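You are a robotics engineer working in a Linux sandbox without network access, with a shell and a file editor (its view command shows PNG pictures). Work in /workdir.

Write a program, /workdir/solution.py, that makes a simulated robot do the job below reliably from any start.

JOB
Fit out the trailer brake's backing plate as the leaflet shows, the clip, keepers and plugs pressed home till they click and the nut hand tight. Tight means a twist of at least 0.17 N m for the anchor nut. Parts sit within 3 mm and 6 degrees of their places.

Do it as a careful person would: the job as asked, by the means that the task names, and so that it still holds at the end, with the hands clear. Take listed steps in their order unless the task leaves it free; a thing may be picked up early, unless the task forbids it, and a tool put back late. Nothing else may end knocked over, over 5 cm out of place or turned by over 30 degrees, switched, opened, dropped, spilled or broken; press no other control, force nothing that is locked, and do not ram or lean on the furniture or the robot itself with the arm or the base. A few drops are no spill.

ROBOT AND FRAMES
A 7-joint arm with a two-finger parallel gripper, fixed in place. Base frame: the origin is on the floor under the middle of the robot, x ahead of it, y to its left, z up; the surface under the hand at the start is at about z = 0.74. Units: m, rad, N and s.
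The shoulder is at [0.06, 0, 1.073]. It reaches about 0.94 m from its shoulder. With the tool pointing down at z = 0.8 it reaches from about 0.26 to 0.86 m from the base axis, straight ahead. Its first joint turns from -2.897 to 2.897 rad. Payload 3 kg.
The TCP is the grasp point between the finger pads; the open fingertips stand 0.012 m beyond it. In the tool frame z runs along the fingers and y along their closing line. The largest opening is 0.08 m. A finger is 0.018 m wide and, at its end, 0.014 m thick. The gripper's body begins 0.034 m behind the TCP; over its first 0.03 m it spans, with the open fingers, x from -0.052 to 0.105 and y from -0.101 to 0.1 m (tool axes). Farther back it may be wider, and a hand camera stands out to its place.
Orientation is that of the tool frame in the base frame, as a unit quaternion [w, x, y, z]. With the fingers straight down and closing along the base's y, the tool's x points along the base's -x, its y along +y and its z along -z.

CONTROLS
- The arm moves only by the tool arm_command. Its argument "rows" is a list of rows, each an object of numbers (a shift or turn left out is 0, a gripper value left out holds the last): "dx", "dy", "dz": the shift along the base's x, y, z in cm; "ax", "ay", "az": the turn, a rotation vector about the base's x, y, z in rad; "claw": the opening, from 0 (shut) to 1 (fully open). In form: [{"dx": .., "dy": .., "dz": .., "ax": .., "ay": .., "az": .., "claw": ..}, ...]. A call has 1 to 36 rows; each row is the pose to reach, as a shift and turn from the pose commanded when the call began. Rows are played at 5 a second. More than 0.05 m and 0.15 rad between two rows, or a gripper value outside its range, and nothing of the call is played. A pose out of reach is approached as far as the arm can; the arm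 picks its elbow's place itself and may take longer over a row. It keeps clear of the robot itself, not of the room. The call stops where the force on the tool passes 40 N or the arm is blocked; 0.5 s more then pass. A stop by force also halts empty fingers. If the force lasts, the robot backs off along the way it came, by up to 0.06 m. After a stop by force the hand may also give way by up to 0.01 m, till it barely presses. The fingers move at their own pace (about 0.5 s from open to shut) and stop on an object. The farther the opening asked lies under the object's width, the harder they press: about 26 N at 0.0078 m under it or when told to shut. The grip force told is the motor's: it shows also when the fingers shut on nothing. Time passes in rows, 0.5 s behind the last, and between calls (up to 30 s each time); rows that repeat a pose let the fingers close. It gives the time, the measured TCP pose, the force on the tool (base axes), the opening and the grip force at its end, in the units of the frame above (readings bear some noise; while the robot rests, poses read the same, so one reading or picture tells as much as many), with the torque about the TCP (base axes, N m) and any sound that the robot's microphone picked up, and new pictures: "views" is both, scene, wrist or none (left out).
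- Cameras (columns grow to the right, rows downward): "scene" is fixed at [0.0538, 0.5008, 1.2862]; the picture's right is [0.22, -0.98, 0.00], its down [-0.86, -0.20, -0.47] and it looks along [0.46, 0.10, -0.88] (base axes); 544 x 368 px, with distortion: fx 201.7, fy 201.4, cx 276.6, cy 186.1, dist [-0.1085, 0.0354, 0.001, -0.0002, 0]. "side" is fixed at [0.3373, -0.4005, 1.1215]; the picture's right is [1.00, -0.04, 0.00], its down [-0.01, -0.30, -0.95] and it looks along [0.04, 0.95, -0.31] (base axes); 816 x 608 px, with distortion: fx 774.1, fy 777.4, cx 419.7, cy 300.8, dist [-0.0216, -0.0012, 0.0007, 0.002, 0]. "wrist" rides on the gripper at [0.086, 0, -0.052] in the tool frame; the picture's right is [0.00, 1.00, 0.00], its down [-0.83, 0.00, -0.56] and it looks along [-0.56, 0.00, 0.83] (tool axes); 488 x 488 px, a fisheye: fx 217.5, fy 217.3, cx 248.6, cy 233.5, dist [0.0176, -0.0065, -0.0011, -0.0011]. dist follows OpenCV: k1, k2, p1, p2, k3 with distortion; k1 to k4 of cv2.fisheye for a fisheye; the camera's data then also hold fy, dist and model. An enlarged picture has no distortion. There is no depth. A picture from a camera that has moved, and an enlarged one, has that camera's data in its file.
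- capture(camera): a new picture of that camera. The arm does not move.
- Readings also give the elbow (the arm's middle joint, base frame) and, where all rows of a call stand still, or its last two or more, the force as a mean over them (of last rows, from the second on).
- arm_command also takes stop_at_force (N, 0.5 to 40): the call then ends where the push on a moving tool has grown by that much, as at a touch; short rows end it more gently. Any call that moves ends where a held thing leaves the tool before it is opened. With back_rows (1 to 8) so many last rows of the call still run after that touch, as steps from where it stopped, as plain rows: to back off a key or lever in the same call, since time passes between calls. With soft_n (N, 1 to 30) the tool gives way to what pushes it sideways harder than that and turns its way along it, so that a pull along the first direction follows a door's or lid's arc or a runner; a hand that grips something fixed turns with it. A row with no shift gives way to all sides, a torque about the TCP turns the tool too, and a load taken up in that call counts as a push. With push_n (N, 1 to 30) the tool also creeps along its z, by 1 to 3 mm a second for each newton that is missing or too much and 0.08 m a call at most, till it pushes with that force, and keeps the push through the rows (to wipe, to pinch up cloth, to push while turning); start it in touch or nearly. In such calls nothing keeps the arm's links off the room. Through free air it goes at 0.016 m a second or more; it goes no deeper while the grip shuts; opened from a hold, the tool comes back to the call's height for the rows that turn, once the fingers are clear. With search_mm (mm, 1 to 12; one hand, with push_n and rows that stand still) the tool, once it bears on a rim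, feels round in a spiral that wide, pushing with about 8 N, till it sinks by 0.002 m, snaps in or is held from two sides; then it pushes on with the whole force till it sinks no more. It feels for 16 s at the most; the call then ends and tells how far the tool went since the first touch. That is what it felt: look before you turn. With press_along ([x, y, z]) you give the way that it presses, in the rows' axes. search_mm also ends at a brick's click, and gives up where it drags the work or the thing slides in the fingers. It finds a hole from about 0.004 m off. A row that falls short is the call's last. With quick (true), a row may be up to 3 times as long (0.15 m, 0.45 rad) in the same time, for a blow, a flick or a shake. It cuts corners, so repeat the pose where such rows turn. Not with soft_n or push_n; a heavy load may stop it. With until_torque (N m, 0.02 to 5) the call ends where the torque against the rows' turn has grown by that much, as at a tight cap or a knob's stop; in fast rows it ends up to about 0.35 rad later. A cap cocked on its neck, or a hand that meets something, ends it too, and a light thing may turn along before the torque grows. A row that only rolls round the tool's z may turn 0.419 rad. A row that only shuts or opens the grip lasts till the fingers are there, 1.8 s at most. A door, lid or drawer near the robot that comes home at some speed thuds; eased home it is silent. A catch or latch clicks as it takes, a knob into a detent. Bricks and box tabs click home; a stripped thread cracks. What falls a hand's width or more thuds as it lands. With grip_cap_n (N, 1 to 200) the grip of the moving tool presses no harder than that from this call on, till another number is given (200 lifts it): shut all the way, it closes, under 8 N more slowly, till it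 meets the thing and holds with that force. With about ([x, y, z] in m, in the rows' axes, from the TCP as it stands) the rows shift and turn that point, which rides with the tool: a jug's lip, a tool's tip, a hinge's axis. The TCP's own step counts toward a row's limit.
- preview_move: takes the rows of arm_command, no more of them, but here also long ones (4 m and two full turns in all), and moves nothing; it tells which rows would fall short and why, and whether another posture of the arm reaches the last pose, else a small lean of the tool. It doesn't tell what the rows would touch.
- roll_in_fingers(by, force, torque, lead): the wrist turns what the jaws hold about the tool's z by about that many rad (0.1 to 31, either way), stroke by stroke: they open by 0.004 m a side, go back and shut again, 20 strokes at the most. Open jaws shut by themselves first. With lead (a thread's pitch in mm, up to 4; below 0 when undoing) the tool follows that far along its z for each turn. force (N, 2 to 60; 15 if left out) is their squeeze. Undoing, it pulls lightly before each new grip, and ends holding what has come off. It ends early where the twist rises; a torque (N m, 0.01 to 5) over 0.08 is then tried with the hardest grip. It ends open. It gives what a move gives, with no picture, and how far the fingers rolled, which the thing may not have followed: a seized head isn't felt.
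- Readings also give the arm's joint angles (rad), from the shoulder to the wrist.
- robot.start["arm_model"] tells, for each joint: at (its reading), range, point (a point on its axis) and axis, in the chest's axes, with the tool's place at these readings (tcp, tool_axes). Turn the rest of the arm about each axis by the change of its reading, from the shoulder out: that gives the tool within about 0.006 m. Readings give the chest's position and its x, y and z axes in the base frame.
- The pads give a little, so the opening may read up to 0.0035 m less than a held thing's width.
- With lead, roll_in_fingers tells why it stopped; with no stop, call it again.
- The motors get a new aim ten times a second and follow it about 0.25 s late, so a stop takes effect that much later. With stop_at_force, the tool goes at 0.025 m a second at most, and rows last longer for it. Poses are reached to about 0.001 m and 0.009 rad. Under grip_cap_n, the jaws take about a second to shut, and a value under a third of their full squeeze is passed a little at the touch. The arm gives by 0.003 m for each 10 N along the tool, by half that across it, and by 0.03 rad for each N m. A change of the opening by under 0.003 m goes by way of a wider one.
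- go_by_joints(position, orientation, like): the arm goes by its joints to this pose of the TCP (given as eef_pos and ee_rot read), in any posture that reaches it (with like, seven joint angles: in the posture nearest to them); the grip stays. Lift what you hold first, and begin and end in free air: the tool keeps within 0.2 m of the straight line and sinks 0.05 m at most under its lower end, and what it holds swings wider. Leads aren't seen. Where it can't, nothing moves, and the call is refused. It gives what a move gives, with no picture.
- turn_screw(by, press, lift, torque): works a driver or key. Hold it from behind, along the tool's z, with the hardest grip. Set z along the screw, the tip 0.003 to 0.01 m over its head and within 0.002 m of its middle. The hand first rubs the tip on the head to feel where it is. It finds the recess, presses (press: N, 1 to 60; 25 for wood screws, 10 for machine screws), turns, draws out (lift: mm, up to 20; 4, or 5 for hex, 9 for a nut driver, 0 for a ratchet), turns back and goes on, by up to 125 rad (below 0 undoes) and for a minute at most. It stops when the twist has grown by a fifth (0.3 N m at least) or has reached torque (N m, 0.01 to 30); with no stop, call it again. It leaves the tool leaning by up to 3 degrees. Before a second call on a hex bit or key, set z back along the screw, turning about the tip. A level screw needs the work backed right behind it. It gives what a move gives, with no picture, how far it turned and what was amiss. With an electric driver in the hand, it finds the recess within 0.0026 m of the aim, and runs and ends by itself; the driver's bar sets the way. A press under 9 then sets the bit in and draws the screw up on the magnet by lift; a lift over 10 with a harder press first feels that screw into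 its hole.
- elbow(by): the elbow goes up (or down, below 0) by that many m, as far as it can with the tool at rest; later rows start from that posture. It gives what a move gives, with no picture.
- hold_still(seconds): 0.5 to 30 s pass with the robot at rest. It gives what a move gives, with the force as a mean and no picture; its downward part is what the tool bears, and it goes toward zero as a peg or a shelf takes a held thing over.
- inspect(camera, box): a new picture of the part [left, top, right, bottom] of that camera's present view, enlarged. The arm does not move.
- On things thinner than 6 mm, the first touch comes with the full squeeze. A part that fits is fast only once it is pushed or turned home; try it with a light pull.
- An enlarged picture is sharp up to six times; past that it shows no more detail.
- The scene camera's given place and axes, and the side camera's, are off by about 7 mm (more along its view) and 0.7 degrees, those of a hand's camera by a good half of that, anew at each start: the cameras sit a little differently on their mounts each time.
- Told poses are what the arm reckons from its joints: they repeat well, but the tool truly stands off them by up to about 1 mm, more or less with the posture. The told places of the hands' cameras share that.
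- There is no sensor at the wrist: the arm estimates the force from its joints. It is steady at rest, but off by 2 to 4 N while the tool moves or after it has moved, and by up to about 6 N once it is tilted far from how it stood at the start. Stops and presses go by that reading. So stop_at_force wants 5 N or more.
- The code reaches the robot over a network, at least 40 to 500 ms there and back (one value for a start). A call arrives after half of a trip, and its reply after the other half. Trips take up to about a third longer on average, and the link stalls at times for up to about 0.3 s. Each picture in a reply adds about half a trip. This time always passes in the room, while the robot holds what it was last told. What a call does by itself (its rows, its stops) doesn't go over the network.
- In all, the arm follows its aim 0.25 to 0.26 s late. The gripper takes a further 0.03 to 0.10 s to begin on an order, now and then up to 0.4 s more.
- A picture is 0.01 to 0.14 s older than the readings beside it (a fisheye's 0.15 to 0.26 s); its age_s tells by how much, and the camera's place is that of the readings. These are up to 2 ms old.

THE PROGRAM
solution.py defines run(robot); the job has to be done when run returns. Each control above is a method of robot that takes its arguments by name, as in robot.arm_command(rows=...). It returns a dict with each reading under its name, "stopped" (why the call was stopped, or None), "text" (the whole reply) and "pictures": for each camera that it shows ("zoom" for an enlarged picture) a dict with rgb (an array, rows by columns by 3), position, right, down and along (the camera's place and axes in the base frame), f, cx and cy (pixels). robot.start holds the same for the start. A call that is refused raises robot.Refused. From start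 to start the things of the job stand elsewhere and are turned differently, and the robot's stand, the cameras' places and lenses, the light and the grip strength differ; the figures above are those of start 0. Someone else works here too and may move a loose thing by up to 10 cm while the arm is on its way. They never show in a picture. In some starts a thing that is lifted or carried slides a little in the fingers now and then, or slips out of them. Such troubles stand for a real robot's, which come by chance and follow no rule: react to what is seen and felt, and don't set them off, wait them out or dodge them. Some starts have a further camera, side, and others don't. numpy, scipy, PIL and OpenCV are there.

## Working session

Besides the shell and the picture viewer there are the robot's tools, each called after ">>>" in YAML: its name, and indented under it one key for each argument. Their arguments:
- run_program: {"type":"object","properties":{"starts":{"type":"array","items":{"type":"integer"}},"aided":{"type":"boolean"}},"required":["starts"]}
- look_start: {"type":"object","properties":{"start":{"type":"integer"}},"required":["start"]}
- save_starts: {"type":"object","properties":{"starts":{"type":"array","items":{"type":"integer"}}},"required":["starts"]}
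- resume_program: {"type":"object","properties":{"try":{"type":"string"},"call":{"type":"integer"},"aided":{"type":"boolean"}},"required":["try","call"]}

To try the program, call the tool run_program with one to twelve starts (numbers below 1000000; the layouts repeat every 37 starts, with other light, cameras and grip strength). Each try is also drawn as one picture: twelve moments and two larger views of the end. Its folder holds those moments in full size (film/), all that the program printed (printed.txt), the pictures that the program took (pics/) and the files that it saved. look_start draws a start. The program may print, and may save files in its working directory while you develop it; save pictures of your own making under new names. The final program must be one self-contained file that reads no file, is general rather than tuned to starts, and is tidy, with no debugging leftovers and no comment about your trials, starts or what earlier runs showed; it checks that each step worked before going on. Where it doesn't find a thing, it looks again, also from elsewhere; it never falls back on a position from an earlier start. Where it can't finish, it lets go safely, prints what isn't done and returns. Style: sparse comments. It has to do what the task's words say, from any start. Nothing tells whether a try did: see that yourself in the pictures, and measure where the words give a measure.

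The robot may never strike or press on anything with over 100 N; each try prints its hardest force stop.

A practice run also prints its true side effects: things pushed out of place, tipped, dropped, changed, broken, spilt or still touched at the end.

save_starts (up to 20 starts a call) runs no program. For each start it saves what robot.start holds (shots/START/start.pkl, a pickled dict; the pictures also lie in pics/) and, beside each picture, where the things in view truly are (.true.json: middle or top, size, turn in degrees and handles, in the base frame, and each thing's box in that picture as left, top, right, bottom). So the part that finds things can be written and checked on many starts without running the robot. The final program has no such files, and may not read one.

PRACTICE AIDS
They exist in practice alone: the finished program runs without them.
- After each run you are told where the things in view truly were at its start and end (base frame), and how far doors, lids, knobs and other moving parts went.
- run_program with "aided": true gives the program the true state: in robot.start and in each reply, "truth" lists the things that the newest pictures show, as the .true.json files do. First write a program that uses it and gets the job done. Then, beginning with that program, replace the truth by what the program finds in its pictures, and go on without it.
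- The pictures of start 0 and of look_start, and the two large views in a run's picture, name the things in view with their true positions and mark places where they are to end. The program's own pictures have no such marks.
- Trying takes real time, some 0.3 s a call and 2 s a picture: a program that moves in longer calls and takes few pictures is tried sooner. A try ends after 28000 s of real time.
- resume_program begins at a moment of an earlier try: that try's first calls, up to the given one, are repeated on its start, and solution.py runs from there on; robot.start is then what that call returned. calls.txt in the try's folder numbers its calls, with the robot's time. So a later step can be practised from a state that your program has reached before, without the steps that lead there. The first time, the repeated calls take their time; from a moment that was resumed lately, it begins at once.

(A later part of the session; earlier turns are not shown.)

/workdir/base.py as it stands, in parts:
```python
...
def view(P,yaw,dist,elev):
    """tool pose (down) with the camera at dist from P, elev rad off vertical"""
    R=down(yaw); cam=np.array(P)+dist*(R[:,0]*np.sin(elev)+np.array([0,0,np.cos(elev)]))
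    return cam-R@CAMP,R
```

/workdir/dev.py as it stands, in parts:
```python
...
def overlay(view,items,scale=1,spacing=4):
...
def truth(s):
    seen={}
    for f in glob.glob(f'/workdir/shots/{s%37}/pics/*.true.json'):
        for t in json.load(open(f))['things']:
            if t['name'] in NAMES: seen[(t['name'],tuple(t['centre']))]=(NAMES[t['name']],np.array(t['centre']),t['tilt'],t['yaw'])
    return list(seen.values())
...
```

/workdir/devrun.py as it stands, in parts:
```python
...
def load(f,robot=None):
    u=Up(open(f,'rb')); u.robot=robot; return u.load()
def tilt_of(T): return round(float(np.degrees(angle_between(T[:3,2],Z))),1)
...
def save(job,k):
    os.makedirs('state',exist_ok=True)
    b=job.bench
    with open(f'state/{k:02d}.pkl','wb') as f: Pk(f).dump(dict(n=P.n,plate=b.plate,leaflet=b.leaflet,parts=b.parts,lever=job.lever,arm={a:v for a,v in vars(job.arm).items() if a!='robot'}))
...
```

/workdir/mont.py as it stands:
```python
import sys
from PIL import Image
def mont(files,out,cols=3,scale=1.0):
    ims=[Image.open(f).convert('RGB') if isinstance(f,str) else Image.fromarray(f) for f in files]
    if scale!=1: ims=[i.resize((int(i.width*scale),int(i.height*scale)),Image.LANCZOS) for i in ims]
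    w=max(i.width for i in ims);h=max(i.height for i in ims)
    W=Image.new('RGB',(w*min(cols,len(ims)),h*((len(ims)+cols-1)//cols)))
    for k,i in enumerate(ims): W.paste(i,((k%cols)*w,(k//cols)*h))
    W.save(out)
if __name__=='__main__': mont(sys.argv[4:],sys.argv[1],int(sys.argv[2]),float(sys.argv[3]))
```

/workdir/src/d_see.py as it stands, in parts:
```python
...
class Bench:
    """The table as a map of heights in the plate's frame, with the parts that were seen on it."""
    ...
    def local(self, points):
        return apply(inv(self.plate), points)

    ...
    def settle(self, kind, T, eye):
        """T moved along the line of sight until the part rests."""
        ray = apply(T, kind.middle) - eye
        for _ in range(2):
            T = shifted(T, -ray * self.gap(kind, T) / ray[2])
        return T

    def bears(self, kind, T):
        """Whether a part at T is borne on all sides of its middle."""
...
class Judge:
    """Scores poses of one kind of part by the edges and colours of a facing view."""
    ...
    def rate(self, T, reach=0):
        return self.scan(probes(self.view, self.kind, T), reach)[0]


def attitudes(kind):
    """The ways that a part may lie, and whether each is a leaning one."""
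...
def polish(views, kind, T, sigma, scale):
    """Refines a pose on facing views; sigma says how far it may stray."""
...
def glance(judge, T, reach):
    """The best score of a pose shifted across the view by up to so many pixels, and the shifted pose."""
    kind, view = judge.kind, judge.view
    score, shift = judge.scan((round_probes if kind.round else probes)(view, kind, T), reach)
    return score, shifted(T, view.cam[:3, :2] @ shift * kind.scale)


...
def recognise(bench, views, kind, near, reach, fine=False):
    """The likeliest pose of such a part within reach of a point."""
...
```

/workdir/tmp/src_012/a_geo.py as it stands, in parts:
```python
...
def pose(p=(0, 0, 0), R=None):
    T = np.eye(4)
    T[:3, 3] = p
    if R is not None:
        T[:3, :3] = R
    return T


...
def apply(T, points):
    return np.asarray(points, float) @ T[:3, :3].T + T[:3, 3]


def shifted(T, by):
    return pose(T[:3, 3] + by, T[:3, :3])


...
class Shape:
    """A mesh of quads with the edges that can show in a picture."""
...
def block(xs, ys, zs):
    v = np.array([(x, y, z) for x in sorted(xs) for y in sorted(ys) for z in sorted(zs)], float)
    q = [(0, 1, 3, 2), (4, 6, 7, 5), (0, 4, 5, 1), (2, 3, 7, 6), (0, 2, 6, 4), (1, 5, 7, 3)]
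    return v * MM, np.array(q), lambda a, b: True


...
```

```bash
cd /workdir; sed -n 1,290p src/f_job.py
```

```text
# ---------------------------------------------------------------- the job

class Step:
    """A part's place on the plate or the lever, and the heights above it (mm) at which it meets its pins."""

    def __init__(self, name, at, height, entries, fastening=None):
        self.kind, self.fastening, self.on_lever = KINDS[name], fastening, at == POST
        self.place = pose(np.r_[at, height] * MM, rot(np.pi / 2 * Y) if name == "adjuster" else None)
        self.entries = np.array(entries) * MM


STEPS = ([Step("lever", (0, 0), 0, (24.1, 14)), Step("green spring", POST, 14.1, (43,)),
          Step("magnet", POST, 30.2, (30.8,)), Step("clip", POST, 47.8, (10,), "press"),
          Step("brown shoe", (0, 0), 0, (39.7, 11.7)), Step("grey shoe", (0, 0), 0, (39.7, 11.7))]
         + [Step("plug", at, 10.25, (7.1,), "press") for at in SOCKETS] + [Step("adjuster", CRADLE, 18, (13.4, 6.7))]
         + [Step("seat", at, 24.6, (36.3,)) for at in HOLD_PINS]
         + [Step("red spring", at, 38.8, (30.2,)) for at in HOLD_PINS]
         + [Step("keeper", at, 55.6, (8,), "press") for at in HOLD_PINS]
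         + [Step("washer", STUD, 23.8, (19.6,)), Step("nut", STUD, 31.2, (16.6,), "screw")])

PLATE_LEVEL = 0.74 + TABLE_TO_PLATE
STANDOFF = 0.045
TOUCH = 7
NUT_LEAD, NUT_TORQUE = 1.3, 0.32


class Stuck(Exception):
    """The job can't go on."""


class Job:
    def __init__(self, robot):
        self.robot, self.arm = robot, Arm(robot)
        self.bench = self.planner = None
        self.held = self.hold = self.width = None
        self.lever = np.eye(4)
        self.surveys, self.mislaid = 0, False

    # ------------------------------------------------------------ getting about

    def outline(self):
        """Points on the hand and on what it holds."""
        hand = hand_points(FULLY_OPEN, 0.04, 0)[0]
        return hand if self.held is None else np.vstack([hand, apply(self.hold, self.held.kind.sparse)])

    def travel(self, T, claw=None):
        """Goes to T over the top of everything. True if the arm got there."""
        arm, points, obstacles = self.arm, self.outline(), Obstacles(self.bench, self.held)
        if self.held is None:
            arm.raise_elbow()

        def lowest(P):
            return P[2, 3] + (points @ P[2, :3]).min() - self.bench.plate[2, 3]

        def raised(P, level):
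            return arm.within_reach(shifted(P, (level - lowest(P)) * Z)) if lowest(P) < level else P

        for level in np.arange(0.075, 0.34, 0.025):
            corners = [raised(arm.aim, level), raised(T, level)]
            way = arm.route(corners, 0.025, 0.15)
            way = way[next(k for k, P in enumerate(way) if P is corners[0]):]
            if all(lowest(P) > 0.06 and obstacles.depth(P, points, 3) < -0.005 for P in way):
                break
        corners = [P for P in corners if P is not arm.aim and P is not T]
        if arm.go(*corners, T, rest=1, claw=claw):
            return True
        log("travel failed", arm.stopped)  # dev
        if "left the tool" not in str(arm.stopped):
            self.planner.failed.append(T)
        return False

    def slide(self, T, zones=(0,), force=TOUCH):
        """Goes straight to T till something is touched, slowly at these distances from T."""
        start = self.arm.aim
        way = difference(start, T)
        left, poses = norm(way[:3]), []
        while left > 0:
            left = max(0, left - (1 * MM if any(-3 * MM < left - zone < 4.5 * MM for zone in zones) else 3.5 * MM))
            poses.append(nudged(T, way * left / norm(way[:3])))
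        return self.arm.play(poses, touching=True, stop_at_force=force)

    def back_out(self, distance=STANDOFF):
        self.arm.go(*(shifted(self.arm.aim, d * way_out(self.arm.aim)) for d in (min(0.01, distance / 2), distance)),
                    step=0.012, rest=1)

    # ------------------------------------------------------------ looking

    def find_plate(self):
        arm = self.arm
        for toward, out in ((0.65, 0.5), (0.3, 0.55), (1.0, 0.55), (0.65, 0.62), (-0.2, 0.5), (1.5, 0.5)):
            arm.go(pose(arm.shoulder * [1, 1, 0] + out * heading(toward) + 1.08 * Z,
                        attitude(toward, 0.3 * heading(toward + np.pi / 2))), rest=1)
            found = blue_centre(arm.picture(), PLATE_LEVEL - 3 * MM)
            if found is None:
                continue
            plate = pose(np.r_[found[0][:2], PLATE_LEVEL], rot((found[1] - np.pi / 2) * Z))
            views = []
            for yaw, tilt, distance, slant in ((-1.5, 0, 0.27, 0.35), (-0.6, 0.3, 0.25, 0.1), (0.4, 0, 0.26, 0.45),
                                               (1.4, -0.25, 0.3, 0.55), (2.2, 0.2, 0.26, 0.15), (3.1, 0, 0.27, 0.35)):
                T = viewpoint(plate[:3, 3], distance, slant, bearing(plate[:3, 3] - arm.shoulder) + yaw, tilt)
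                arm.go(arm.within_reach(T), rest=1)
                views.append(arm.picture(apply(plate, [0.135 * heading(a) for a in np.arange(8) * np.pi / 4])))
            stages = ([(PLATE_CENTRE, r) for r in (30, 16, 8, 4)] + [(PLATE_ROUGHLY, r) for r in (8, 5, 3)]
                      + [(PLATE, r) for r in (5, 4, 3, 2, 2)])
            plate, mount_error = fit_plate_and_mount(views, plate, np.eye(4), stages)
            if np.mean([support(view, PLATE, plate)[0] for view in views]) > 0.5:
                arm.mount_error, arm.white = mount_error, plate_grey(views, plate)
                return plate, views
        raise Stuck("the backing plate was not found")

    def sweep(self, plate, along, across):
        """Pictures of the whole bench from a row of places."""
        arm, views = self.arm, []
        for u in along + np.linspace(-0.37, 0.43, 5):
            options = [viewpoint(apply(plate, [u, across, TABLE]), 0.35, slant, bearing(-plate[:3, 0]), tilt)
                       for slant, tilt in ((0.1, 0.25), (0.2, 0.1), (0.3, 0), (0.45, -0.15), (0, 0.4), (-0.2, 0.5))]
            T = next((T for T in options if arm.reaches(T, 0.01)), arm.within_reach(options[0]))
            if self.bench:
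                self.travel(T, FULLY_OPEN)
            else:
                arm.go(T, rest=1)
            views.append(arm.picture())
            for vs in ((-0.25, 0.04), (0.0, 0.29)):
                views.append(arm.picture(apply(plate, [(u + du, v, TABLE) for du in (-0.12, 0.12) for v in vs])))
        return views

    def get_bearings(self):
        plate, close = self.find_plate()
        views = self.sweep(plate, 0, 0)
        plate, self.arm.mount_error = fit_plate_and_mount(close + [v for v in views[3:12] if v.dist is None], plate,
                                                          self.arm.mount_error, [(PLATE, r) for r in (3, 2, 2)])
        for view in views:
            view.cam = view.told @ self.arm.mount_error
        self.bench = Bench(plate)
        self.planner = Planner(self.arm, self.bench)
        leaflet = find_leaflet(self.bench, views)
        if leaflet is not None:
            self.bench.add_leaflet(leaflet)
        take_stock(self.bench, views)
        log("plate", plate[:3, 3] / MM, difference(self.arm.mount_error, np.eye(4)) / MM, leaflet is not None)  # dev
        log_stock(self.bench)  # dev

    def search_plate(self, kind):
        """Looks for a part that has fallen among the fitted ones."""
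        arm, bench, views = self.arm, self.bench, []
        rim = apply(bench.plate, [PLATE_RADIUS * heading(a) + 0.02 * Z for a in np.arange(8) * np.pi / 4])
        for turn in (-2.1, 0, 2.1):
            over = apply(bench.plate, 0.045 * heading(turn + self.surveys))
            options = [viewpoint(over, 0.27, 0, bearing(over - arm.shoulder) + yaw, tilt)
                       for tilt in (0.3, 0.2, 0.45) for yaw in (0, 3.1, 1.5, -1.5)]
            if self.travel(next((T for T in options if arm.reaches(T, 0.01)), arm.within_reach(options[0])), FULLY_OPEN):
                views.append(arm.picture(rim))
        keep("plate", views, self, kind.name)  # dev
        found = []
        for part in find_on_plate(bench, views, kind):
            log("on plate", bench.local(part.centre) / MM, tilt_of(part.T), part.quality)  # dev
            bench.parts.append(part)
            if self.examine(part):
                bench.parts.remove(part)
                found.append(part)
                if part.quality > 0.6:
                    break
        bench.parts += sorted(found, key=lambda part: -part.quality)[:1]

    def survey(self, kind):
        """Takes stock anew, and searches the plate as well if a part of this kind is missing."""
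        self.surveys, self.mislaid = self.surveys + 1, False
        along, across = ((0.07, 0.04), (0, 0), (-0.07, -0.08))[self.surveys % 3]
        views = self.sweep(self.bench.plate, along, across)
        keep("survey", views, self)  # dev
        take_stock(self.bench, views)
        if self.bench.missing(kind):
            self.search_plate(kind)
        log_stock(self.bench)  # dev

    def viewpoints(self, part):
        """Two tool poses from which a part shows well, from different sides."""
        arm, kind, centre = self.arm, part.kind, part.centre
        obstacles, hand = Obstacles(self.bench), self.outline()
        others = Obstacles(self.bench, part)
        marks = apply(part.T, kind.sparse[::12]) + 3 * MM * Z
        usual = 0.55 - 2 * kind.radius
        options = []
        for yaw, slant, tilt, farther in itertools.product(np.radians(np.arange(0, 360, 20)), (0, 0.25, -0.3),
                                                           (0, -0.25, -0.5, 0.25), (1, 1.35)):
            distance = farther * (0.17 + 0.8 * kind.radius)
            T = viewpoint(centre, distance, usual + slant, yaw, tilt)
            if -0.1 < usual + slant + tilt < 0.85 - kind.radius / distance and arm.reaches(T, 0.012):
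                eye = arm.camera(T)[:3, 3]
                sight = self.bench.local(marks[:, None] + np.linspace(0.02, 0.6, 40)[:, None] * (eye - marks)[:, None])
                blocked = (others.heights[cells(sight)] > sight[..., 2]).any(1).mean()
                sway, roll = arm.posture(T)[2:]
                options.append((2 * blocked + 0.5 * abs(tilt) + abs(slant) + farther + 0.2 * abs(sway), roll,
                                unit(eye - centre), T))
        chosen, roll, first = [], arm.roll, None
        for _ in range(2):
            options.sort(key=lambda o: o[0] + 0.07 * abs(o[1] - roll) + (
                0 if first is None else 3 * max(0, 1.3 * usual - angle_between(o[2], first))))
            for _, roll, first, T in options:
                if obstacles.depth(T, hand, 3) < -0.008:
                    chosen.append(T)
                    break
        return chosen

    def picture_of(self, part, margin):
        view = self.arm.picture(apply(part.T, part.kind.sparse), margin)
        view.blockers = self.bench.blockers(part.centre, part)
        return view

    def examine(self, part):
        """Looks closely at a part and corrects its kind and pose. Gives the pictures, or None if it isn't there."""
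        views = [self.picture_of(part, 0.016) for T in self.viewpoints(part) if self.travel(T, FULLY_OPEN)]
        self.bench.parts.remove(part)
        names = next(names for names in RIVALS if part.kind.name in names)
        kinds = [part.kind] + [KINDS[name] for name in names if name != part.kind.name and KINDS[name].count > sum(
            p.kind.name == name and (p.fitted or p.confirmed) for p in self.bench.parts)
            and not self.bench.on_plate(part.centre, 0.01)]
        if not views:
            return None
        results = [recognise(self.bench, views, kind, part.centre, 0.008, fine=True) for kind in kinds]
        found = max(results, key=lambda found: found.quality + 0.02 * (found.kind is part.kind))
        keep("examine", views, self, part.kind.name, part.T, found.kind.name, found.T)  # dev
        log("examine", part.kind.name, [(r.kind.name, round(r.quality, 2)) for r in results], "moved",  # dev
            (found.centre - part.centre) / MM, "tilt", tilt_of(found.T), "gap", self.bench.gap(found.kind, found.T) / MM)  # dev
        if found.quality < self.bench.convincing(found):
            return None
        part.kind, part.T, part.quality, part.confirmed = found.kind, found.T, found.quality, True
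        self.bench.parts.append(part)
        return views

    def find(self, kind):
        """A loose part of this kind and close pictures of it."""
        bench = self.bench
        if abs(self.arm.twist) > 1.7:
            toward = bearing(bench.plate[:3, 3] - self.arm.shoulder)
            if self.travel(pose(self.arm.shoulder + 0.52 * heading(toward) - 0.06 * Z, attitude(toward + 0.8))):
                self.arm.untwist()
                log("untwisted", self.arm.twist)  # dev
        for look in range(4):
            if look or self.mislaid:
                self.survey(kind)
            loose = [p for p in bench.parts if p.kind is kind and not p.fitted]
            loose.sort(key=lambda p: norm(p.centre - self.arm.shoulder) + 0.2 * p.tries - 0.5 * bench.on_plate(p.centre))
            for part in loose:
                views = self.examine(part)
                if not views:
                    break
                if part.kind is kind:
                    return part, views
        raise Stuck(f"no {kind.name} was found")

    # ------------------------------------------------------------ taking up and setting down

    def take(self, part, views, reach):
        """Grasps and lifts a part. True if it is in the hand."""
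        arm, kind = self.arm, part.kind
        T = part.T @ reach.before
        if not self.travel(shifted(T, STANDOFF * way_out(T)), reach.opening):
            self.planner.failed.append(T)
            return False
        view = self.picture_of(part, 0.008)
        fit = polish([view], kind, part.T, [0.002] * 3 + [0.0005] * 3, 0.4 * kind.scale)
        quality = Judge(self.bench, view, kind, part.centre, 0).rate(fit)
        astray = norm(np.cross(fit[:3, 3] - part.T[:3, 3], unit(part.centre - view.cam[:3, 3])))
        keep("pregrasp", [view], self, kind.name, part.T, fit)  # dev
        log("pregrasp", round(quality, 2), "shift", (fit[:3, 3] - part.T[:3, 3]) / MM, "astray", astray / MM,  # dev
            "tool tilt", tilt_of(T @ FLIPPED), "hold", inv(reach.after)[:3, 3] / MM, "open", reach.opening / MM)  # dev
        if quality < 0.7 * CONVINCING or astray > 2 * MM:
            return False
        part.T = polish(views + [view, view], kind, part.T, [0.001] * 3 + [0.0005] * 3, 0.4 * kind.scale)
        T = part.T @ reach.before
        arm.go(shifted(T, 0.028 * way_out(T)), step=0.01)
        arm.aim = arm.at
        self.slide(T)
        miss = difference(arm.at, T)
        if norm(miss[:3]) < 2.5 * MM:
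            if arm.stopped:
                arm.go(shifted(arm.at, 0.6 * MM * way_out(T)))
            arm.grip(0)
            log("gripped", miss / MM, arm.opening / MM, reach.width / MM, arm.force)  # dev
            if -4.5 * MM < arm.opening - reach.width < 2.5 * MM:
                self.held, self.width, self.hold = part, reach.width, inv(reach.after)
                arm.play([shifted(arm.aim, up * MM * Z) for up in (2, 6, 11, 18, 28, 40, 52, 60, 62, 62)])
                return self.look_in_hand() is not None
            arm.grip(reach.opening)
        log("take failed", miss / MM, arm.stopped)  # dev
        self.planner.failed.append(T)
        self.back_out()
```

```bash
cd /workdir; sed -n 291,560p src/f_job.py; cat devrun.py
```

```text
        return False

    def still_held(self):
        arm = self.arm
        if self.held and (arm.squeeze < 5 or "left the tool" in str(arm.stopped)):
            arm.wait(1.0)
        if self.held and arm.opening < max(self.width - 12 * MM, 1.5 * MM):
            log("lost", self.held.kind.name, self.bench.local(arm.at[:3, 3]) / MM)  # dev
            self.bench.parts.remove(self.held)
            self.held, self.mislaid = None, True
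        return self.held is not None

    def look_in_hand(self, also=()):
        """Measures how the part sits in the fingers. Gives the picture, or None if the part is gone."""
        if not self.still_held():
            return None
        arm, part, kind = self.arm, self.held, self.held.kind
        view = arm.picture(np.vstack([apply(arm.at @ self.hold, kind.sparse), *also]), 0.009)
        view.hand = hand_shape(self.width + 1.5 * MM), view.tool
        part.T, quality = find_in_hand(self.bench, view, kind, self.hold)
        keep("in hand", [view], self, kind.name, view.tool @ self.hold, part.T)  # dev
        log("in hand", round(quality, 2), difference(inv(view.tool) @ part.T, self.hold) / MM, arm.opening / MM)  # dev
        self.hold = inv(view.tool) @ part.T
        return view

    def let_go(self, opening):
        part, self.held = self.held, None
        part.T = self.arm.at @ self.hold
        self.arm.grip(opening)
        self.back_out()
        return part

    def set_down(self):
        """Sets the held part down on a free spot, as near upright as the grasp allows."""
        part, planner = self.held, self.planner
        obstacles = Obstacles(self.bench, part)
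        for _ in range(3):
            spots = planner.free_spots(obstacles, part.kind, part.centre)
            _, T, opening = planner.laying(obstacles, spots, part.kind, inv(self.hold), self.width)
            if T is None:
                break
            log("set down", self.bench.local(T[:3, 3]) / MM, "tool", tilt_of(T @ FLIPPED), "part", tilt_of(T @ self.hold))  # dev
            arrived = self.travel(shifted(T, 0.025 * Z))
            if not self.still_held():
                return
            if arrived:
                self.arm.aim = self.arm.at
                self.slide(shifted(T, -0.7 * MM * Z), (1.5 * MM,))
                log("  down", difference(self.arm.at, T) / MM, self.arm.stopped)  # dev
                if self.arm.at[2, 3] < T[2, 3] + 4 * MM:
                    self.let_go(opening)
                    rest = at_rest(part.kind, part.T)
                    part.T, part.confirmed = shifted(rest, -self.bench.gap(part.kind, rest) * Z), False
                    return
            planner.failed.append(T)
        raise Stuck(f"the {part.kind.name} could not be set down")

    # ------------------------------------------------------------ fitting

    def goal(self, step, plate=None):
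        plate = self.bench.plate if plate is None else plate
        return plate @ (self.lever if step.on_lever else np.eye(4)) @ step.place

    def sight_goal(self, step, views):
        """The step's place as these pictures show it."""
        lever = KINDS["lever"]
        fitted = [p for p in self.bench.parts if p.fitted or p is self.held]
        for view in views:
            view.blockers = [(p.kind.shape, p.T) for p in fitted]
        plate = self.bench.plate
        sigma = [1 * MM] * 3 + [0.002, 0.002, 0.003]
        plate = refine(views[:1], PLATE, plate, (4, 3, 2), sigma)
        plate = refine(views, PLATE, plate, (6, 4, 3), sigma, self.bench.plate)
        if step.on_lever:
            for view in views:
                view.blockers = [(p.kind.shape, p.T) for p in fitted if p.kind is not lever] + [(PLATE_FITTINGS, plate)]
            sigma = [0.5 * MM, 0.5 * MM, 0.02 * MM, 0.0002, 0.0002, 0.008]
            self.lever = inv(plate) @ refine(views, lever.shape, plate @ self.lever, (8, 5, 3, 3), sigma)
        keep("sight", views, self, plate)  # dev
        log("sight", difference(plate, self.bench.plate) / MM,  # dev
            *(["post", apply(self.lever, np.r_[POST, 0] * MM) / MM] if step.on_lever else []))  # dev
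        return self.goal(step, plate)

    def plan_placing(self, step):
        """The tool's pose for letting go in the step's place, the opening, and how far the part then drops."""
        part, goal = self.held, self.goal(step)
        obstacles = self.planner.around_goal(part, goal)
        for early in (0, 1 * MM, 2.5 * MM):
            _, T, opening = self.planner.placing(obstacles, part.kind, shifted(goal, early * Z), inv(self.hold), self.width)
            if T is not None:
                return shifted(T, -early * Z), opening, early
        return None

    def lower(self, step, T, early):
        """Slides the held part down over its pins. True if it got far enough for what follows."""
        arm, entry = self.arm, step.entries[0]
        enough = {"press": entry - 1.5 * MM, "screw": entry - 2.5 * MM, None: early + 2.5 * MM}[step.fastening]
        before = np.inf
        for force in (TOUCH, 11, 11, 11):
            arm.aim = arm.at
            self.slide(shifted(T, (early or -1 * MM) * Z), np.r_[step.entries + 1 * MM - early, 1 * MM], force)
            short = arm.at[2, 3] - T[2, 3]
            log("inserted", difference(arm.at, T) / MM, arm.stopped, arm.force)  # dev
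            if short < enough or short > before - 1.5 * MM or not self.still_held():
                break
            before = short
        return short < enough

    def feel_for_hole(self, T):
        """Rubs the held part round on its pin till it sinks. Gives T, shifted to where it did."""
        arm = self.arm
        arm.play([arm.aim] * 2, touching=True, push_n=8, search_mm=4, press_along=[0, 0, -1])
        arm.aim = arm.at
        log("felt", difference(arm.at, T) / MM, arm.stopped, arm.force)  # dev
        return shifted(T, (arm.at[:3, 3] - T[:3, 3]) * [1, 1, 0])

    def press_home(self, T):
        """Pushes the held part down till it clicks."""
        arm = self.arm
        for depth, force in ((6 * MM, 24), (10 * MM, 34)):
            if not arm.clicked:
                self.slide(shifted(T, -depth * Z), np.arange(4) * 0.005, force)
                log("pressed", force, difference(arm.at, T) / MM, arm.stopped, arm.force, arm.clicked)  # dev
                arm.go(arm.at)
        return arm.clicked

    def insert(self, step):
        """Brings the held part into its place. Gives the tool's pose for that place and the opening, or None."""
        arm, entry = self.arm, step.entries[0]
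        for attempt in range(4):
            plan = self.plan_placing(step)
            if plan is None:
                return None
            T, opening, early = plan
            hover = shifted(T, (entry + 7 * MM) * Z)
            if attempt and norm(difference(hover, arm.aim)) < 0.1:
                arrived = arm.go(hover, step=0.01, rest=1)
            else:
                arrived = self.travel(hover)
            before = self.hold
            close = self.look_in_hand([self.goal(step)[:3, 3] + entry * Z] * step.kind.round)
            if close is None:
                return None
            if not arrived:
                self.planner.failed.append(T)
            if not arrived or norm(difference(self.hold, before) * [1, 1, 1, 0.03, 0.03, 0.03]) > 3 * MM:
                continue
            wide = arm.picture()
            wide.hand = close.hand
            T = matched(step.kind, self.sight_goal(step, [wide, close]), T @ self.hold) @ inv(self.hold)
            arm.home_in(shifted(T, (entry + 3 * MM) * Z))
            log("aligned", difference(arm.at, shifted(T, (entry + 3 * MM) * Z)) / MM, "early", early)  # dev
            if not self.still_held():
                return None
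            arm.clicked = False
            down = self.lower(step, T, early)
            if not down and attempt and self.still_held():
                T = self.feel_for_hole(T)
                down = self.lower(step, T, early)
            if down and (step.fastening != "press" or self.press_home(T)):
                return (T, opening) if self.still_held() else None
            if not self.still_held():
                return None
            self.slide(shifted(arm.at, (T[2, 3] + entry + 7 * MM - arm.at[2, 3]) * Z), (), 14)
            if down and arm.stopped and arm.at[2, 3] < T[2, 3] + 1.5 * MM:
                return T, opening
        return None

    def screw_down(self, T):
        """Turns the nut down till it is tight. A nut that is tight from the first stroke isn't felt, so it is eased off."""
        arm = self.arm
        for by, force in ((15, 15), (15, 15), (25, 15), (-2, 40), (25, 25), (-2, 40), (25, 25)):
            arm.read(self.robot.roll_in_fingers(by=by, force=force, lead=np.sign(by).item() * NUT_LEAD, torque=NUT_TORQUE))
            arm.aim = arm.at
            log("rolled", by, difference(arm.at, T) / MM, arm.stopped)  # dev
            if by > 0 and "torque asked" in str(arm.stopped):
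                return True
            if arm.at[2, 3] < T[2, 3] - 4 * MM:
                break
        return False

    def seen_in_place(self, part, step):
        """Whether a picture shows the part that was let go in its place."""
        kind, goal = part.kind, self.goal(step)
        part.T = matched(kind, goal, part.T)
        view = self.picture_of(part, 0.012)
        judge, sharp = Judge(self.bench, view, kind, part.centre, 0), 0.4 * kind.scale
        fits = [polish([view], kind, part.T @ spun(spin), [1 * MM] * 3 + [0.01, 0.01, 0.01 + 0.1 * kind.round], sharp)
                for spin in ((0, 0.26, 0.52, 0.78) if kind.name == "nut" else (0,))]
        fit = max(fits, key=judge.rate)
        edges = support(view.facing(part.centre, 1.3 * kind.radius, sharp), kind.shape, fit)[0]
        keep("check", [view], self, kind.name, part.T, fit)  # dev
        log("check", round(judge.rate(fit), 2), round(edges, 2), difference(fit, part.T) / MM)  # dev
        return judge.rate(fit) + edges > 0.68 and sits_at(kind, goal, fit)

    def attempt(self, step, part, views):
        """Takes a part, and fits it or sets it down more handily. True once it is fitted."""
        if step.fastening is None and sits_at(step.kind, self.goal(step), part.T):
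            return True
        reach = self.planner.direct(part, self.goal(step))
        direct = reach is not None
        reach = reach or self.planner.indirect(part)
        if reach is None or not self.take(part, views, reach):
            log("no take", reach is not None)  # dev
            part.tries += 1
            self.mislaid |= reach is None
            return False
        seated = self.insert(step) if direct else None
        if seated is None:
            if self.still_held():
                self.set_down()
            return False
        T, opening = seated
        tight = step.fastening != "screw" or self.screw_down(T)
        self.let_go(max(opening, self.arm.opening))
        if not tight:
            raise Stuck("the nut did not come tight")
        in_place = step.fastening == "press" or self.seen_in_place(part, step)
        if step.fastening == "screw" and not in_place:
            if not any(self.travel(view, FULLY_OPEN) and self.seen_in_place(part, step) for view in self.viewpoints(part)):
                raise Stuck("the nut is tight, but was not seen on its seat")
            return True
        return in_place

    def fit(self, step):
        for _ in range(14):
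            part, views = self.find(step.kind)
            if self.attempt(step, part, views):
                part.T, part.fitted = matched(step.kind, self.goal(step), part.T), True
                self.bench.build_on(self.bench.local(apply(part.T, step.kind.cloud)))
                return
        raise Stuck(f"the {step.kind.name} could not be fitted")

    def withdraw(self):
        """Sets down what is held and takes the hand clear."""
        arm = self.arm
        if self.still_held():
            self.set_down()
        if self.bench:
            over = apply(self.bench.plate, [0, -0.16, 0.26])
            self.travel(pose(over, attitude(yaw_and_lean(arm.aim[:3, :3])[0])), FULLY_OPEN)


def run(robot):
    job, left = Job(robot), list(STEPS)
    try:
        job.get_bearings()
        while left:
            job.fit(left[0])
            left.pop(0)
    except (Stuck, robot.Refused) as trouble:
        print(f"Stopped: {trouble}. Not done: {', '.join(step.kind.name for step in left)}.")
    try:
        job.withdraw()
    except (Stuck, robot.Refused) as trouble:
        print(f"The hand is not clear: {trouble}.")
import sys,os,pickle,time,traceback,copy,io
sys.path.insert(0,'/workdir')
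from dev import S,np
import sol
from sol import *
cv2.setNumThreads(1)
def fmt(x):
    if isinstance(x,np.ndarray): return '['+' '.join('%.1f'%v for v in x.ravel())+']'
    if isinstance(x,(float,np.floating)): return '%.2f'%x
    return str(x).replace('np.float64','')
class P:
    n=0; t=0; p=np.zeros(3); truth={}
    def __init__(s,robot): s.r=robot; s.start=robot.start; s.Refused=robot.Refused
    def __getattr__(s,name):
        f=getattr(s.r,name)
        def call(**k):
            o=f(**k); P.n+=1; P.t=o.get('time',P.t)
            for t in (o.get('truth') or []): P.truth[t['name'],tuple(np.round(t.get('centre',[0]),2))]=t
            with open('calls.log','a') as L:
                k2={a:(len(b) if a=='rows' else b) for a,b in k.items() if a!='box'}
                extra=[l for l in o['text'].splitlines() if not l.startswith(('time','eef_pos','ee_rot','force','wrist_torque','opening','grip_force','joint','elbow','chest'))]
                if 'rows' in k:
                    r=k['rows'][-1]; c=np.array([r['dx'],r['dy'],r['dz']])*10; extra=['cmd',fmt(c),'err',fmt((np.array(o['eef_pos'])-P.p)*1e3-c)]+[e[:200] for e in extra if not e.startswith(('mean','hardest','stops so'))]
                P.p=np.array(o['eef_pos']) if 'eef_pos' in o else P.p
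                print(P.n,fmt(P.t),name,k2,*( [fmt(np.array(o['eef_pos'])*1e3),fmt(np.array(o['force'])),o['opening'],o['grip_force'],np.round(o['joint angles'],2).tolist(),extra] if name not in('inspect','capture') else []),file=L)
            return o
        return call
def log(*a):
    with open('log.txt','a') as L: print(f'{P.n:4d} {P.t:5.0f}',*map(fmt,a),file=L)
class Pk(pickle.Pickler):
    def persistent_id(s,o):
        if isinstance(o,Kind): return ('k',o.name)
        if isinstance(o,Shape):
            for n,k in KINDS.items():
                if k.shape is o: return ('s',n)
            for n in ('PLATE','PLATE_FITTINGS','LEAFLET'):
                if getattr(sol,n) is o: return ('g',n)
        if isinstance(o,P): return ('r','')
class Up(pickle.Unpickler):
    robot=None
    def persistent_load(s,i): return {'k':lambda n:KINDS[n],'s':lambda n:KINDS[n].shape,'g':lambda n:getattr(sol,n),'r':lambda n:s.robot}[i[0]](i[1])
def slim(v):
    v=copy.copy(v); v.blurred={}; v.covered=None; return v
def keep(tag,views,job,*a):
    os.makedirs('keep',exist_ok=True)
    with open(f'keep/{P.n:04d}_{tag.replace(" ","")}.pkl','wb') as f: Pk(f).dump(dict(tag=tag,views=[slim(v) for v in views],plate=job.bench.plate,leaflet=job.bench.leaflet,parts=job.bench.parts,hold=job.hold,width=job.width,lever=job.lever,opening=job.arm.opening,a=a))
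def load(f,robot=None):
    u=Up(open(f,'rb')); u.robot=robot; return u.load()
def tilt_of(T): return round(float(np.degrees(angle_between(T[:3,2],Z))),1)
def log_stock(b):
    log('stock',len(b.parts),'; '.join(f"{p.kind.name} {fmt(b.local(p.centre)[:2]*1e3)} {tilt_of(p.T):.0f} q{p.quality:.2f}" for p in b.parts if not p.fitted))
sol.log,sol.keep,sol.tilt_of,sol.log_stock=log,keep,tilt_of,log_stock
def save(job,k):
    os.makedirs('state',exist_ok=True)
    b=job.bench
    with open(f'state/{k:02d}.pkl','wb') as f: Pk(f).dump(dict(n=P.n,plate=b.plate,leaflet=b.leaflet,parts=b.parts,lever=job.lever,arm={a:v for a,v in vars(job.arm).items() if a!='robot'}))
def play(robot,resume=None,first=0,last=17,only=None,then=None,setup=None):
    robot=P(robot)
    if resume: robot.start=dict(pickle.load(open('/workdir/shots/0/start.pkl','rb')),**{k:v for k,v in robot.start.items() if k!='pictures'})
    if resume: robot.start['pictures']=pickle.load(open(resume+'/start.pkl','rb'))
    pickle.dump(robot.start['pictures'],open('start.pkl','wb'))
    job=Job(robot)
    try:
        if resume:
            d=load(f'{resume}/state/{first:02d}.pkl'); P.n=d['n']
            vars(job.arm).update(d['arm']); job.bench=Bench(d['plate']); job.bench.parts=d['parts']; job.lever=d['lever']
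            if d['leaflet'] is not None: job.bench.add_leaflet(d['leaflet'])
            job.planner=Planner(job.arm,job.bench)
            if job.lever is None: job.lever=np.eye(4)
            for p in d['parts']:
                if p.fitted: job.bench.build_on(job.bench.local(apply(p.T,p.kind.cloud)))
        else: job.get_bearings()
        if setup: setup(job)
        for k,step in enumerate(STEPS):
            if k<first or k>=last or (only and k not in only): continue
            save(job,k); log('=====',k,step.kind.name,'cpu',time.process_time())
            job.fit(step)
        if then: then(job)
        save(job,last); log('done'); job.withdraw()
    except Exception: log(traceback.format_exc()); print(traceback.format_exc()[-600:])
from dev import NAMES
import re
def start_no(): return int(re.findall(r'start(\d+)',os.getcwd())[-1])
def stress(job,steps,seed,inject=True,rmax=0.145):
    """drop the part of each of these steps once on its way, over the plate"""
    rng=np.random.default_rng(seed); arm=job.arm; st=dict(on=False,truth=[]); fit0,travel0,read0,search0=job.fit,job.travel,arm.read,job.search_plate
    def travel(T,claw=None):
        if not(st['on'] and job.held and job.bench.on_plate(T[:3,3])): return travel0(T,claw)
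        play0=arm.play
        def play(poses,**k):
            poses=[T for A,B in zip([arm.aim]+poses,poses) for T in short_steps(A,B)]
            ok=[i for i,Q in enumerate(poses[:-3]) if norm(job.bench.local(Q[:3,3])[:2])<rmax and norm(Q[:2,3]-poses[-1][:2,3])>0.02]
            if not ok: return play0(poses,**k)
            i=int(rng.choice(ok)); st['on']=False
            if i>20: play0(poses[:i-10]); poses=poses[i-10:]; i=10
            rows=[dict(zip(("dx","dy","dz","ax","ay","az"),(difference(Q,arm.aim)*[100,100,100,1,1,1]).tolist()),claw=(job.width+0.006)/0.08 if j>=i else 0) for j,Q in enumerate(poses[:i+3])]
            log('DROP',job.held.kind.name,job.bench.local(poses[i][:3,3])/MM)
            arm.read(job.robot.arm_command(rows=rows)); arm.aim=arm.at; arm.grip(0); arm.stopped='left the tool'; return False
        arm.play=play
        try: return travel0(T,claw)
        finally: del arm.play
    def search(kind):
        search0(kind)
    def truth_of(kind):
        b=job.bench; out=[]
        for t in P.truth.values():
            if NAMES.get(t['name'])==kind.name: out.append((np.array(t['centre']),t['tilt'],t['yaw']))
        return out
    survey0=job.survey
    def survey(kind):
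        P.truth={}; survey0(kind); b=job.bench
        for c,tilt,yaw in truth_of(kind):
            near=[p for p in b.parts if p.kind is kind and norm(p.centre-c)<(0.008 if kind.round else 0.035)]
            if near and near[0].fitted: continue
            log('TRUTH',kind.name,b.local(c)/MM,tilt,yaw,'seen' if near else 'MISSED')
            if not near and inject:
                b.parts=[p for p in b.parts if p.fitted or p.kind is not kind or any(norm(p.centre-c2)<0.008 for c2,_,_ in truth_of(kind))]
                b.parts.append(Part(kind,pose(c-kind.middle)))
    def fit(step):
        st['on']=STEPS.index(step) in steps
        try: fit0(step)
        except Stuck as e:
            log('STUCK',e)
            if job.still_held(): job.set_down()
            if STEPS.index(step) in (0,4,5): raise
    job.travel,job.fit,job.survey=travel,fit,survey
```

```bash
cd /workdir; cat dev.py show.py ed.py build.py; ls runs | tail -8; grep -n "green" runs/013_start1/log.txt | head -20 | cut -c1-220; nproc; free -g | head -2
```

```text
import sys,glob,pickle,json,types,os
import numpy as np, cv2
from mont import mont
def source():
    return ''.join(open(f).read() for f in sorted(glob.glob('/workdir/src/*.py')))
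def load():
    m=types.ModuleType('sol'); sys.modules['sol']=m
    for f in sorted(glob.glob('/workdir/src/*.py')): exec(compile(open(f).read(),f,'exec'),m.__dict__)
    return m
S=load()
def overlay(view,items,scale=1,spacing=4):
    im=cv2.resize(view.rgb,None,fx=scale,fy=scale,interpolation=cv2.INTER_CUBIC).copy()
    cols=[(255,0,255),(0,255,255),(255,255,0),(0,255,0)]
    for n,(shape,T) in enumerate(items):
        i,t=S.outline(view,shape,T,spacing)
        if len(i)==0: continue
        p,_=S.edge_points(shape,i,t)
        for u in view.project(S.apply(T,p)):
            x,y=np.round((u+.5)*scale-.5).astype(int)
            k=1+(scale>1); im[max(y,0):y+k,max(x,0):x+k]=cols[n%4]
    return im
def ortho(view,T,half,res,z=0):
    n=int(2*half/res); g=(np.arange(n)-n/2)*res
    P=np.stack(np.broadcast_arrays(g[None,:],-g[:,None],z),-1)
    return S.sample(view.rgb,view.project(S.apply(T,P)))
def grid(im,half,res,step):
    im=im.copy(); n=im.shape[0]
    for v in np.arange(-int(half/step)*step,half,step):
        k=int(round(n/2+v/res))
        if 0<=k<n:
            im[::4,k]=(255,255,0); im[k,::4]=(255,255,0)
            cv2.putText(im,'%d'%round(v*1000),(k+1,10),0,0.33,(255,255,255)); cv2.putText(im,'%d'%round(-v*1000),(0,k-2),0,0.33,(255,255,255))
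    return im
def tri(views,pxs):
    A=np.zeros((3,3));b=np.zeros(3)
    for v,p in zip(views,pxs):
        d=v.rays(np.array(p,float)); M=np.eye(3)-np.outer(d,d); A+=M; b+=M@v.cam[:3,3]
    return np.linalg.solve(A,b)
from PIL import Image
def pics(run,pat='*'):
    out=[]
    for f in sorted(glob.glob(f'{run}/pics/{pat}.png')):
        p=json.load(open(f[:-3]+'json')); p['rgb']=np.array(Image.open(f).convert('RGB')); p['name']=os.path.basename(f)[:-4]; out.append(p)
    return out
_a=np.arctan2(0.5626,0.8267)
MOUNT=S.pose([0.0865,0,-0.052],np.array([[0,1,0],[-np.cos(_a),0,-np.sin(_a)],[-np.sin(_a),0,np.cos(_a)]]).T)
NAMES={'curved magnet lever':'lever','short green spring':'green spring','round brake magnet':'magnet','brown lined brake shoe':'brown shoe','grey lined brake shoe':'grey shoe','star wheel adjuster':'adjuster','spring seat':'seat','red hold down spring':'red spring','wide anchor washer':'washer','white magnet clip':'clip','gold spring keeper':'keeper','rubber blanking plug':'plug','anchor nut':'nut'}
STARTS=(0,1,3,4,7,8,10,13,18,23,24)
def truth(s):
    seen={}
    for f in glob.glob(f'/workdir/shots/{s%37}/pics/*.true.json'):
        for t in json.load(open(f))['things']:
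            if t['name'] in NAMES: seen[(t['name'],tuple(t['centre']))]=(NAMES[t['name']],np.array(t['centre']),t['tilt'],t['yaw'])
    return list(seen.values())
def data(s):
    d=pickle.load(open(f'/workdir/runs/009_start{s}/log2.pkl','rb'))
    for v in d['survey']+d['fish']+d['calib']:
        v.blockers=[]; v.hand=(S.hand_shape(0.08),v.tool); v.covered=None; v.known=np.ones((488,488),bool); v.white=np.zeros(3)
    w=S.plate_grey(d['calib'],d['P'])
    for v in d['survey']+d['fish']+d['calib']: v.white=w
    return d
np.set_printoptions(suppress=True,linewidth=170)
import sys,glob
from devrun import *
from dev import overlay,Image
run=glob.glob(f'/workdir/runs/{sys.argv[1]}')[0]
fs=[f for pat in sys.argv[2:] for f in sorted(glob.glob(f'{run}/keep/{pat}.pkl'))]
ims=[]
for f in fs:
    d=load(f); a=d['a']
    for v in d['views'][:2]:
        if d['tag']=='sight': items=[(PLATE,a[0])]+([(KINDS['lever'].shape,a[0]@d['lever'])] if d['lever'] is not None else [])
        elif d['tag']=='examine': items=[(KINDS[a[2]].shape,a[3])]
        elif d['tag'] in('survey','plate'): items=[]
        else: items=[(KINDS[a[0]].shape,a[2])]
        im=overlay(v,items,1,7); cv2.putText(im,f.split('/')[-1][:-4],(4,14),0,0.5,(255,255,0)); ims.append(np.pad(im,((0,488-im.shape[0]),(0,488-im.shape[1]),(0,0))))
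n=min(len(ims),4 if len(ims)>9 else 3); ims+=[ims[0]*0]*(-len(ims)%n)
im=np.vstack([np.hstack(ims[k:k+n]) for k in range(0,len(ims),n)])
if n==4: im=cv2.resize(im,None,fx=0.75,fy=0.75,interpolation=cv2.INTER_AREA)
Image.fromarray(im).save('/workdir/tmp/s.png')
A,B,C,D,E,F=['/workdir/src/'+x for x in ('a_geo.py','b_models.py','c_arm.py','d_see.py','e_plan.py','f_job.py')]
def sub(f,a,b,n=1):
    s=open(f).read(); assert s.count(a)>=1,(f,a); assert n==0 or s.count(a)==n,(f,a,s.count(a)); open(f,'w').write(s.replace(a,b))
def between(f,a,b,new):
    """replace from the start of a up to (not including) b; b=None: to the end"""
    s=open(f).read(); assert s.count(a)==1,(f,a,s.count(a)); i=s.index(a); j=len(s) if b is None else s.index(b,i+1)
    open(f,'w').write(s[:i]+new+s[j:])
import glob,re
out=[]
for f in sorted(glob.glob('/workdir/src/*.py')):
    out+=[l for l in open(f).read().splitlines() if not l.rstrip().endswith('# dev')]
s='\n'.join(out)+'\n'
compile(s,'solution.py','exec')
open('/workdir/final.py','w').write(s); print(len(out),'lines')
012_start0
012_start13
012_start19
012_start3
013_start1
013_start13
013_start4
013_start8
2:  34    39 stock 17 grey shoe [379.6 52.1] 1 q0.79; brown shoe [-384.9 -2.0] 1 q0.76; lever [-187.0 48.1] 1 q0.74; magnet [-139.4 -178.6] 0 q0.77; washer [169.7 -124.7] 0 q0.85; adjuster [378.0 -167.5] 90 q0.57; keeper
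11:  70    98 stock 17 grey shoe [379.6 52.2] 1 q0.78; brown shoe [-384.9 -2.5] 0 q0.75; lever [-129.8 27.9] 0 q0.62; magnet [-139.5 -178.7] 0 q0.77; washer [169.6 -124.5] 0 q0.85; adjuster [378.1 -167.1] 91 q0.56; keepe
22:  92   153 ===== 1 green spring cpu 37.00
23:  96   159 examine green spring [('green spring', (0.54))] moved [3.4 2.4 -5.5] tilt 36.60 gap -1.23
33: 109   196 STUCK the green spring could not be set down
52:sol.Stuck: the green spring could not be set down
65:sol.Stuck: the green spring could not be set down
2
               total        used        free      shared  buff/cache   available
Mem:               3           0           3           0           0           3
```

```bash
cd /workdir; cat > t16.py <<'E'
import sys,glob
from devrun import *
from dev import truth,overlay,Image
d=load(glob.glob(f'/workdir/runs/{sys.argv[1]}/keep/{sys.argv[2]}_examine.pkl')[0]); a=d['a']; views=d['views']
b=Bench(d['plate']); b.parts=d['parts']; kind=KINDS[a[0]]
s=int(sys.argv[1].split('start')[1])
tr=[t for t in truth(s) if t[0]==kind.name]; print(tr, [b.local(t[1])/MM for t in tr])
print('seed',b.local(apply(a[1],kind.middle))/MM,tilt_of(a[1]),'found',b.local(apply(a[3],kind.middle))/MM)
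near=apply(a[1],kind.middle)
J=[Judge(b,v,kind,near,0.008) for v in views]
T=pose(tr[0][1]); T=shifted(T,-b.gap(kind,T)*Z); print(b.local(T[:3,3])/MM)
T=polish(views,kind,T,[.005,.005,.001,.002,.002,.15],0.4*kind.scale); print('true pol',b.local(T[:3,3])/MM,[j.rate(T) for j in J],b.bears(kind,T))
print('found',[j.rate(a[3]) for j in J])
g=[]
for R,l in attitudes(kind):
    sc,Tg=glance(J[0],pose(near-R@kind.middle,R),J[0].reach); g.append((round(sc,2),l,tilt_of(Tg),np.round(b.local(b.settle(kind,Tg,J[0].view.cam[:3,3])[:3,3])/MM,1)))
for x in sorted(g,key=lambda x:-x[0])[:6]+[g[0]]: print(x)
p=recognise(b,views,kind,near,0.008,fine=True); print(b.local(p.centre)/MM,tilt_of(p.T),p.quality)
ims=[overlay(v,[(kind.shape,T),(Shape([block(np.array(BOARD_X)/MM,np.array(BOARD_Y)/MM,(TABLE/MM,BOARD/MM))]),b.plate)],1,7) for v in views]
ims=[np.pad(im,((0,488-im.shape[0]),(0,488-im.shape[1]),(0,0))) for im in ims]
for j in J: ims.append(cv2.resize((np.dstack([j.channels[8],j.channels[:8].max(0),j.channels[8]])*255).astype(np.uint8),(488,488),interpolation=0))
Image.fromarray(np.vstack([np.hstack(ims[:2]),np.hstack(ims[2:])])).save('tmp/s.png')
E
OMP_NUM_THREADS=1 python3 t16.py 013_start1 0096
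```

```text
[('green spring', array([0.598, 0.577, 0.746]), 0, -60.0)] [array([-171.64036196,  160.77342098,  -14.5687157 ])]
seed [-169.72409083  156.82486627   -6.11745731] 0.0 found [-169.03517224  160.87438883  -11.57094798]
[-171.6403632   160.77341326  -14.59770885]
true pol [-170.1633637   160.80976566  -14.03859853] [0.6773738861083984, 0.695406436920166] True
found [0.5501741170883179, 0.5653735399246216]
(0.56, np.False_, 0.0, array([-167.3,  156.7,   -6.1]))
(0.56, np.False_, 90.0, array([-168.9,  159.2,   -9.8]))
(0.55, np.False_, 90.0, array([-168.9,  159.2,   -9.8]))
(0.54, np.True_, 38.6, array([-169.9,  160.7,  -10.2]))
(0.53, np.True_, 25.7, array([-169.4,  161. ,  -11.5]))
(0.53, np.True_, 38.6, array([-169. ,  160.4,  -10.2]))
(0.56, np.False_, 0.0, array([-167.3,  156.7,   -6.1]))
[-169.03517224  160.87438883  -11.57094798] 36.6 0.5427738285064697
```

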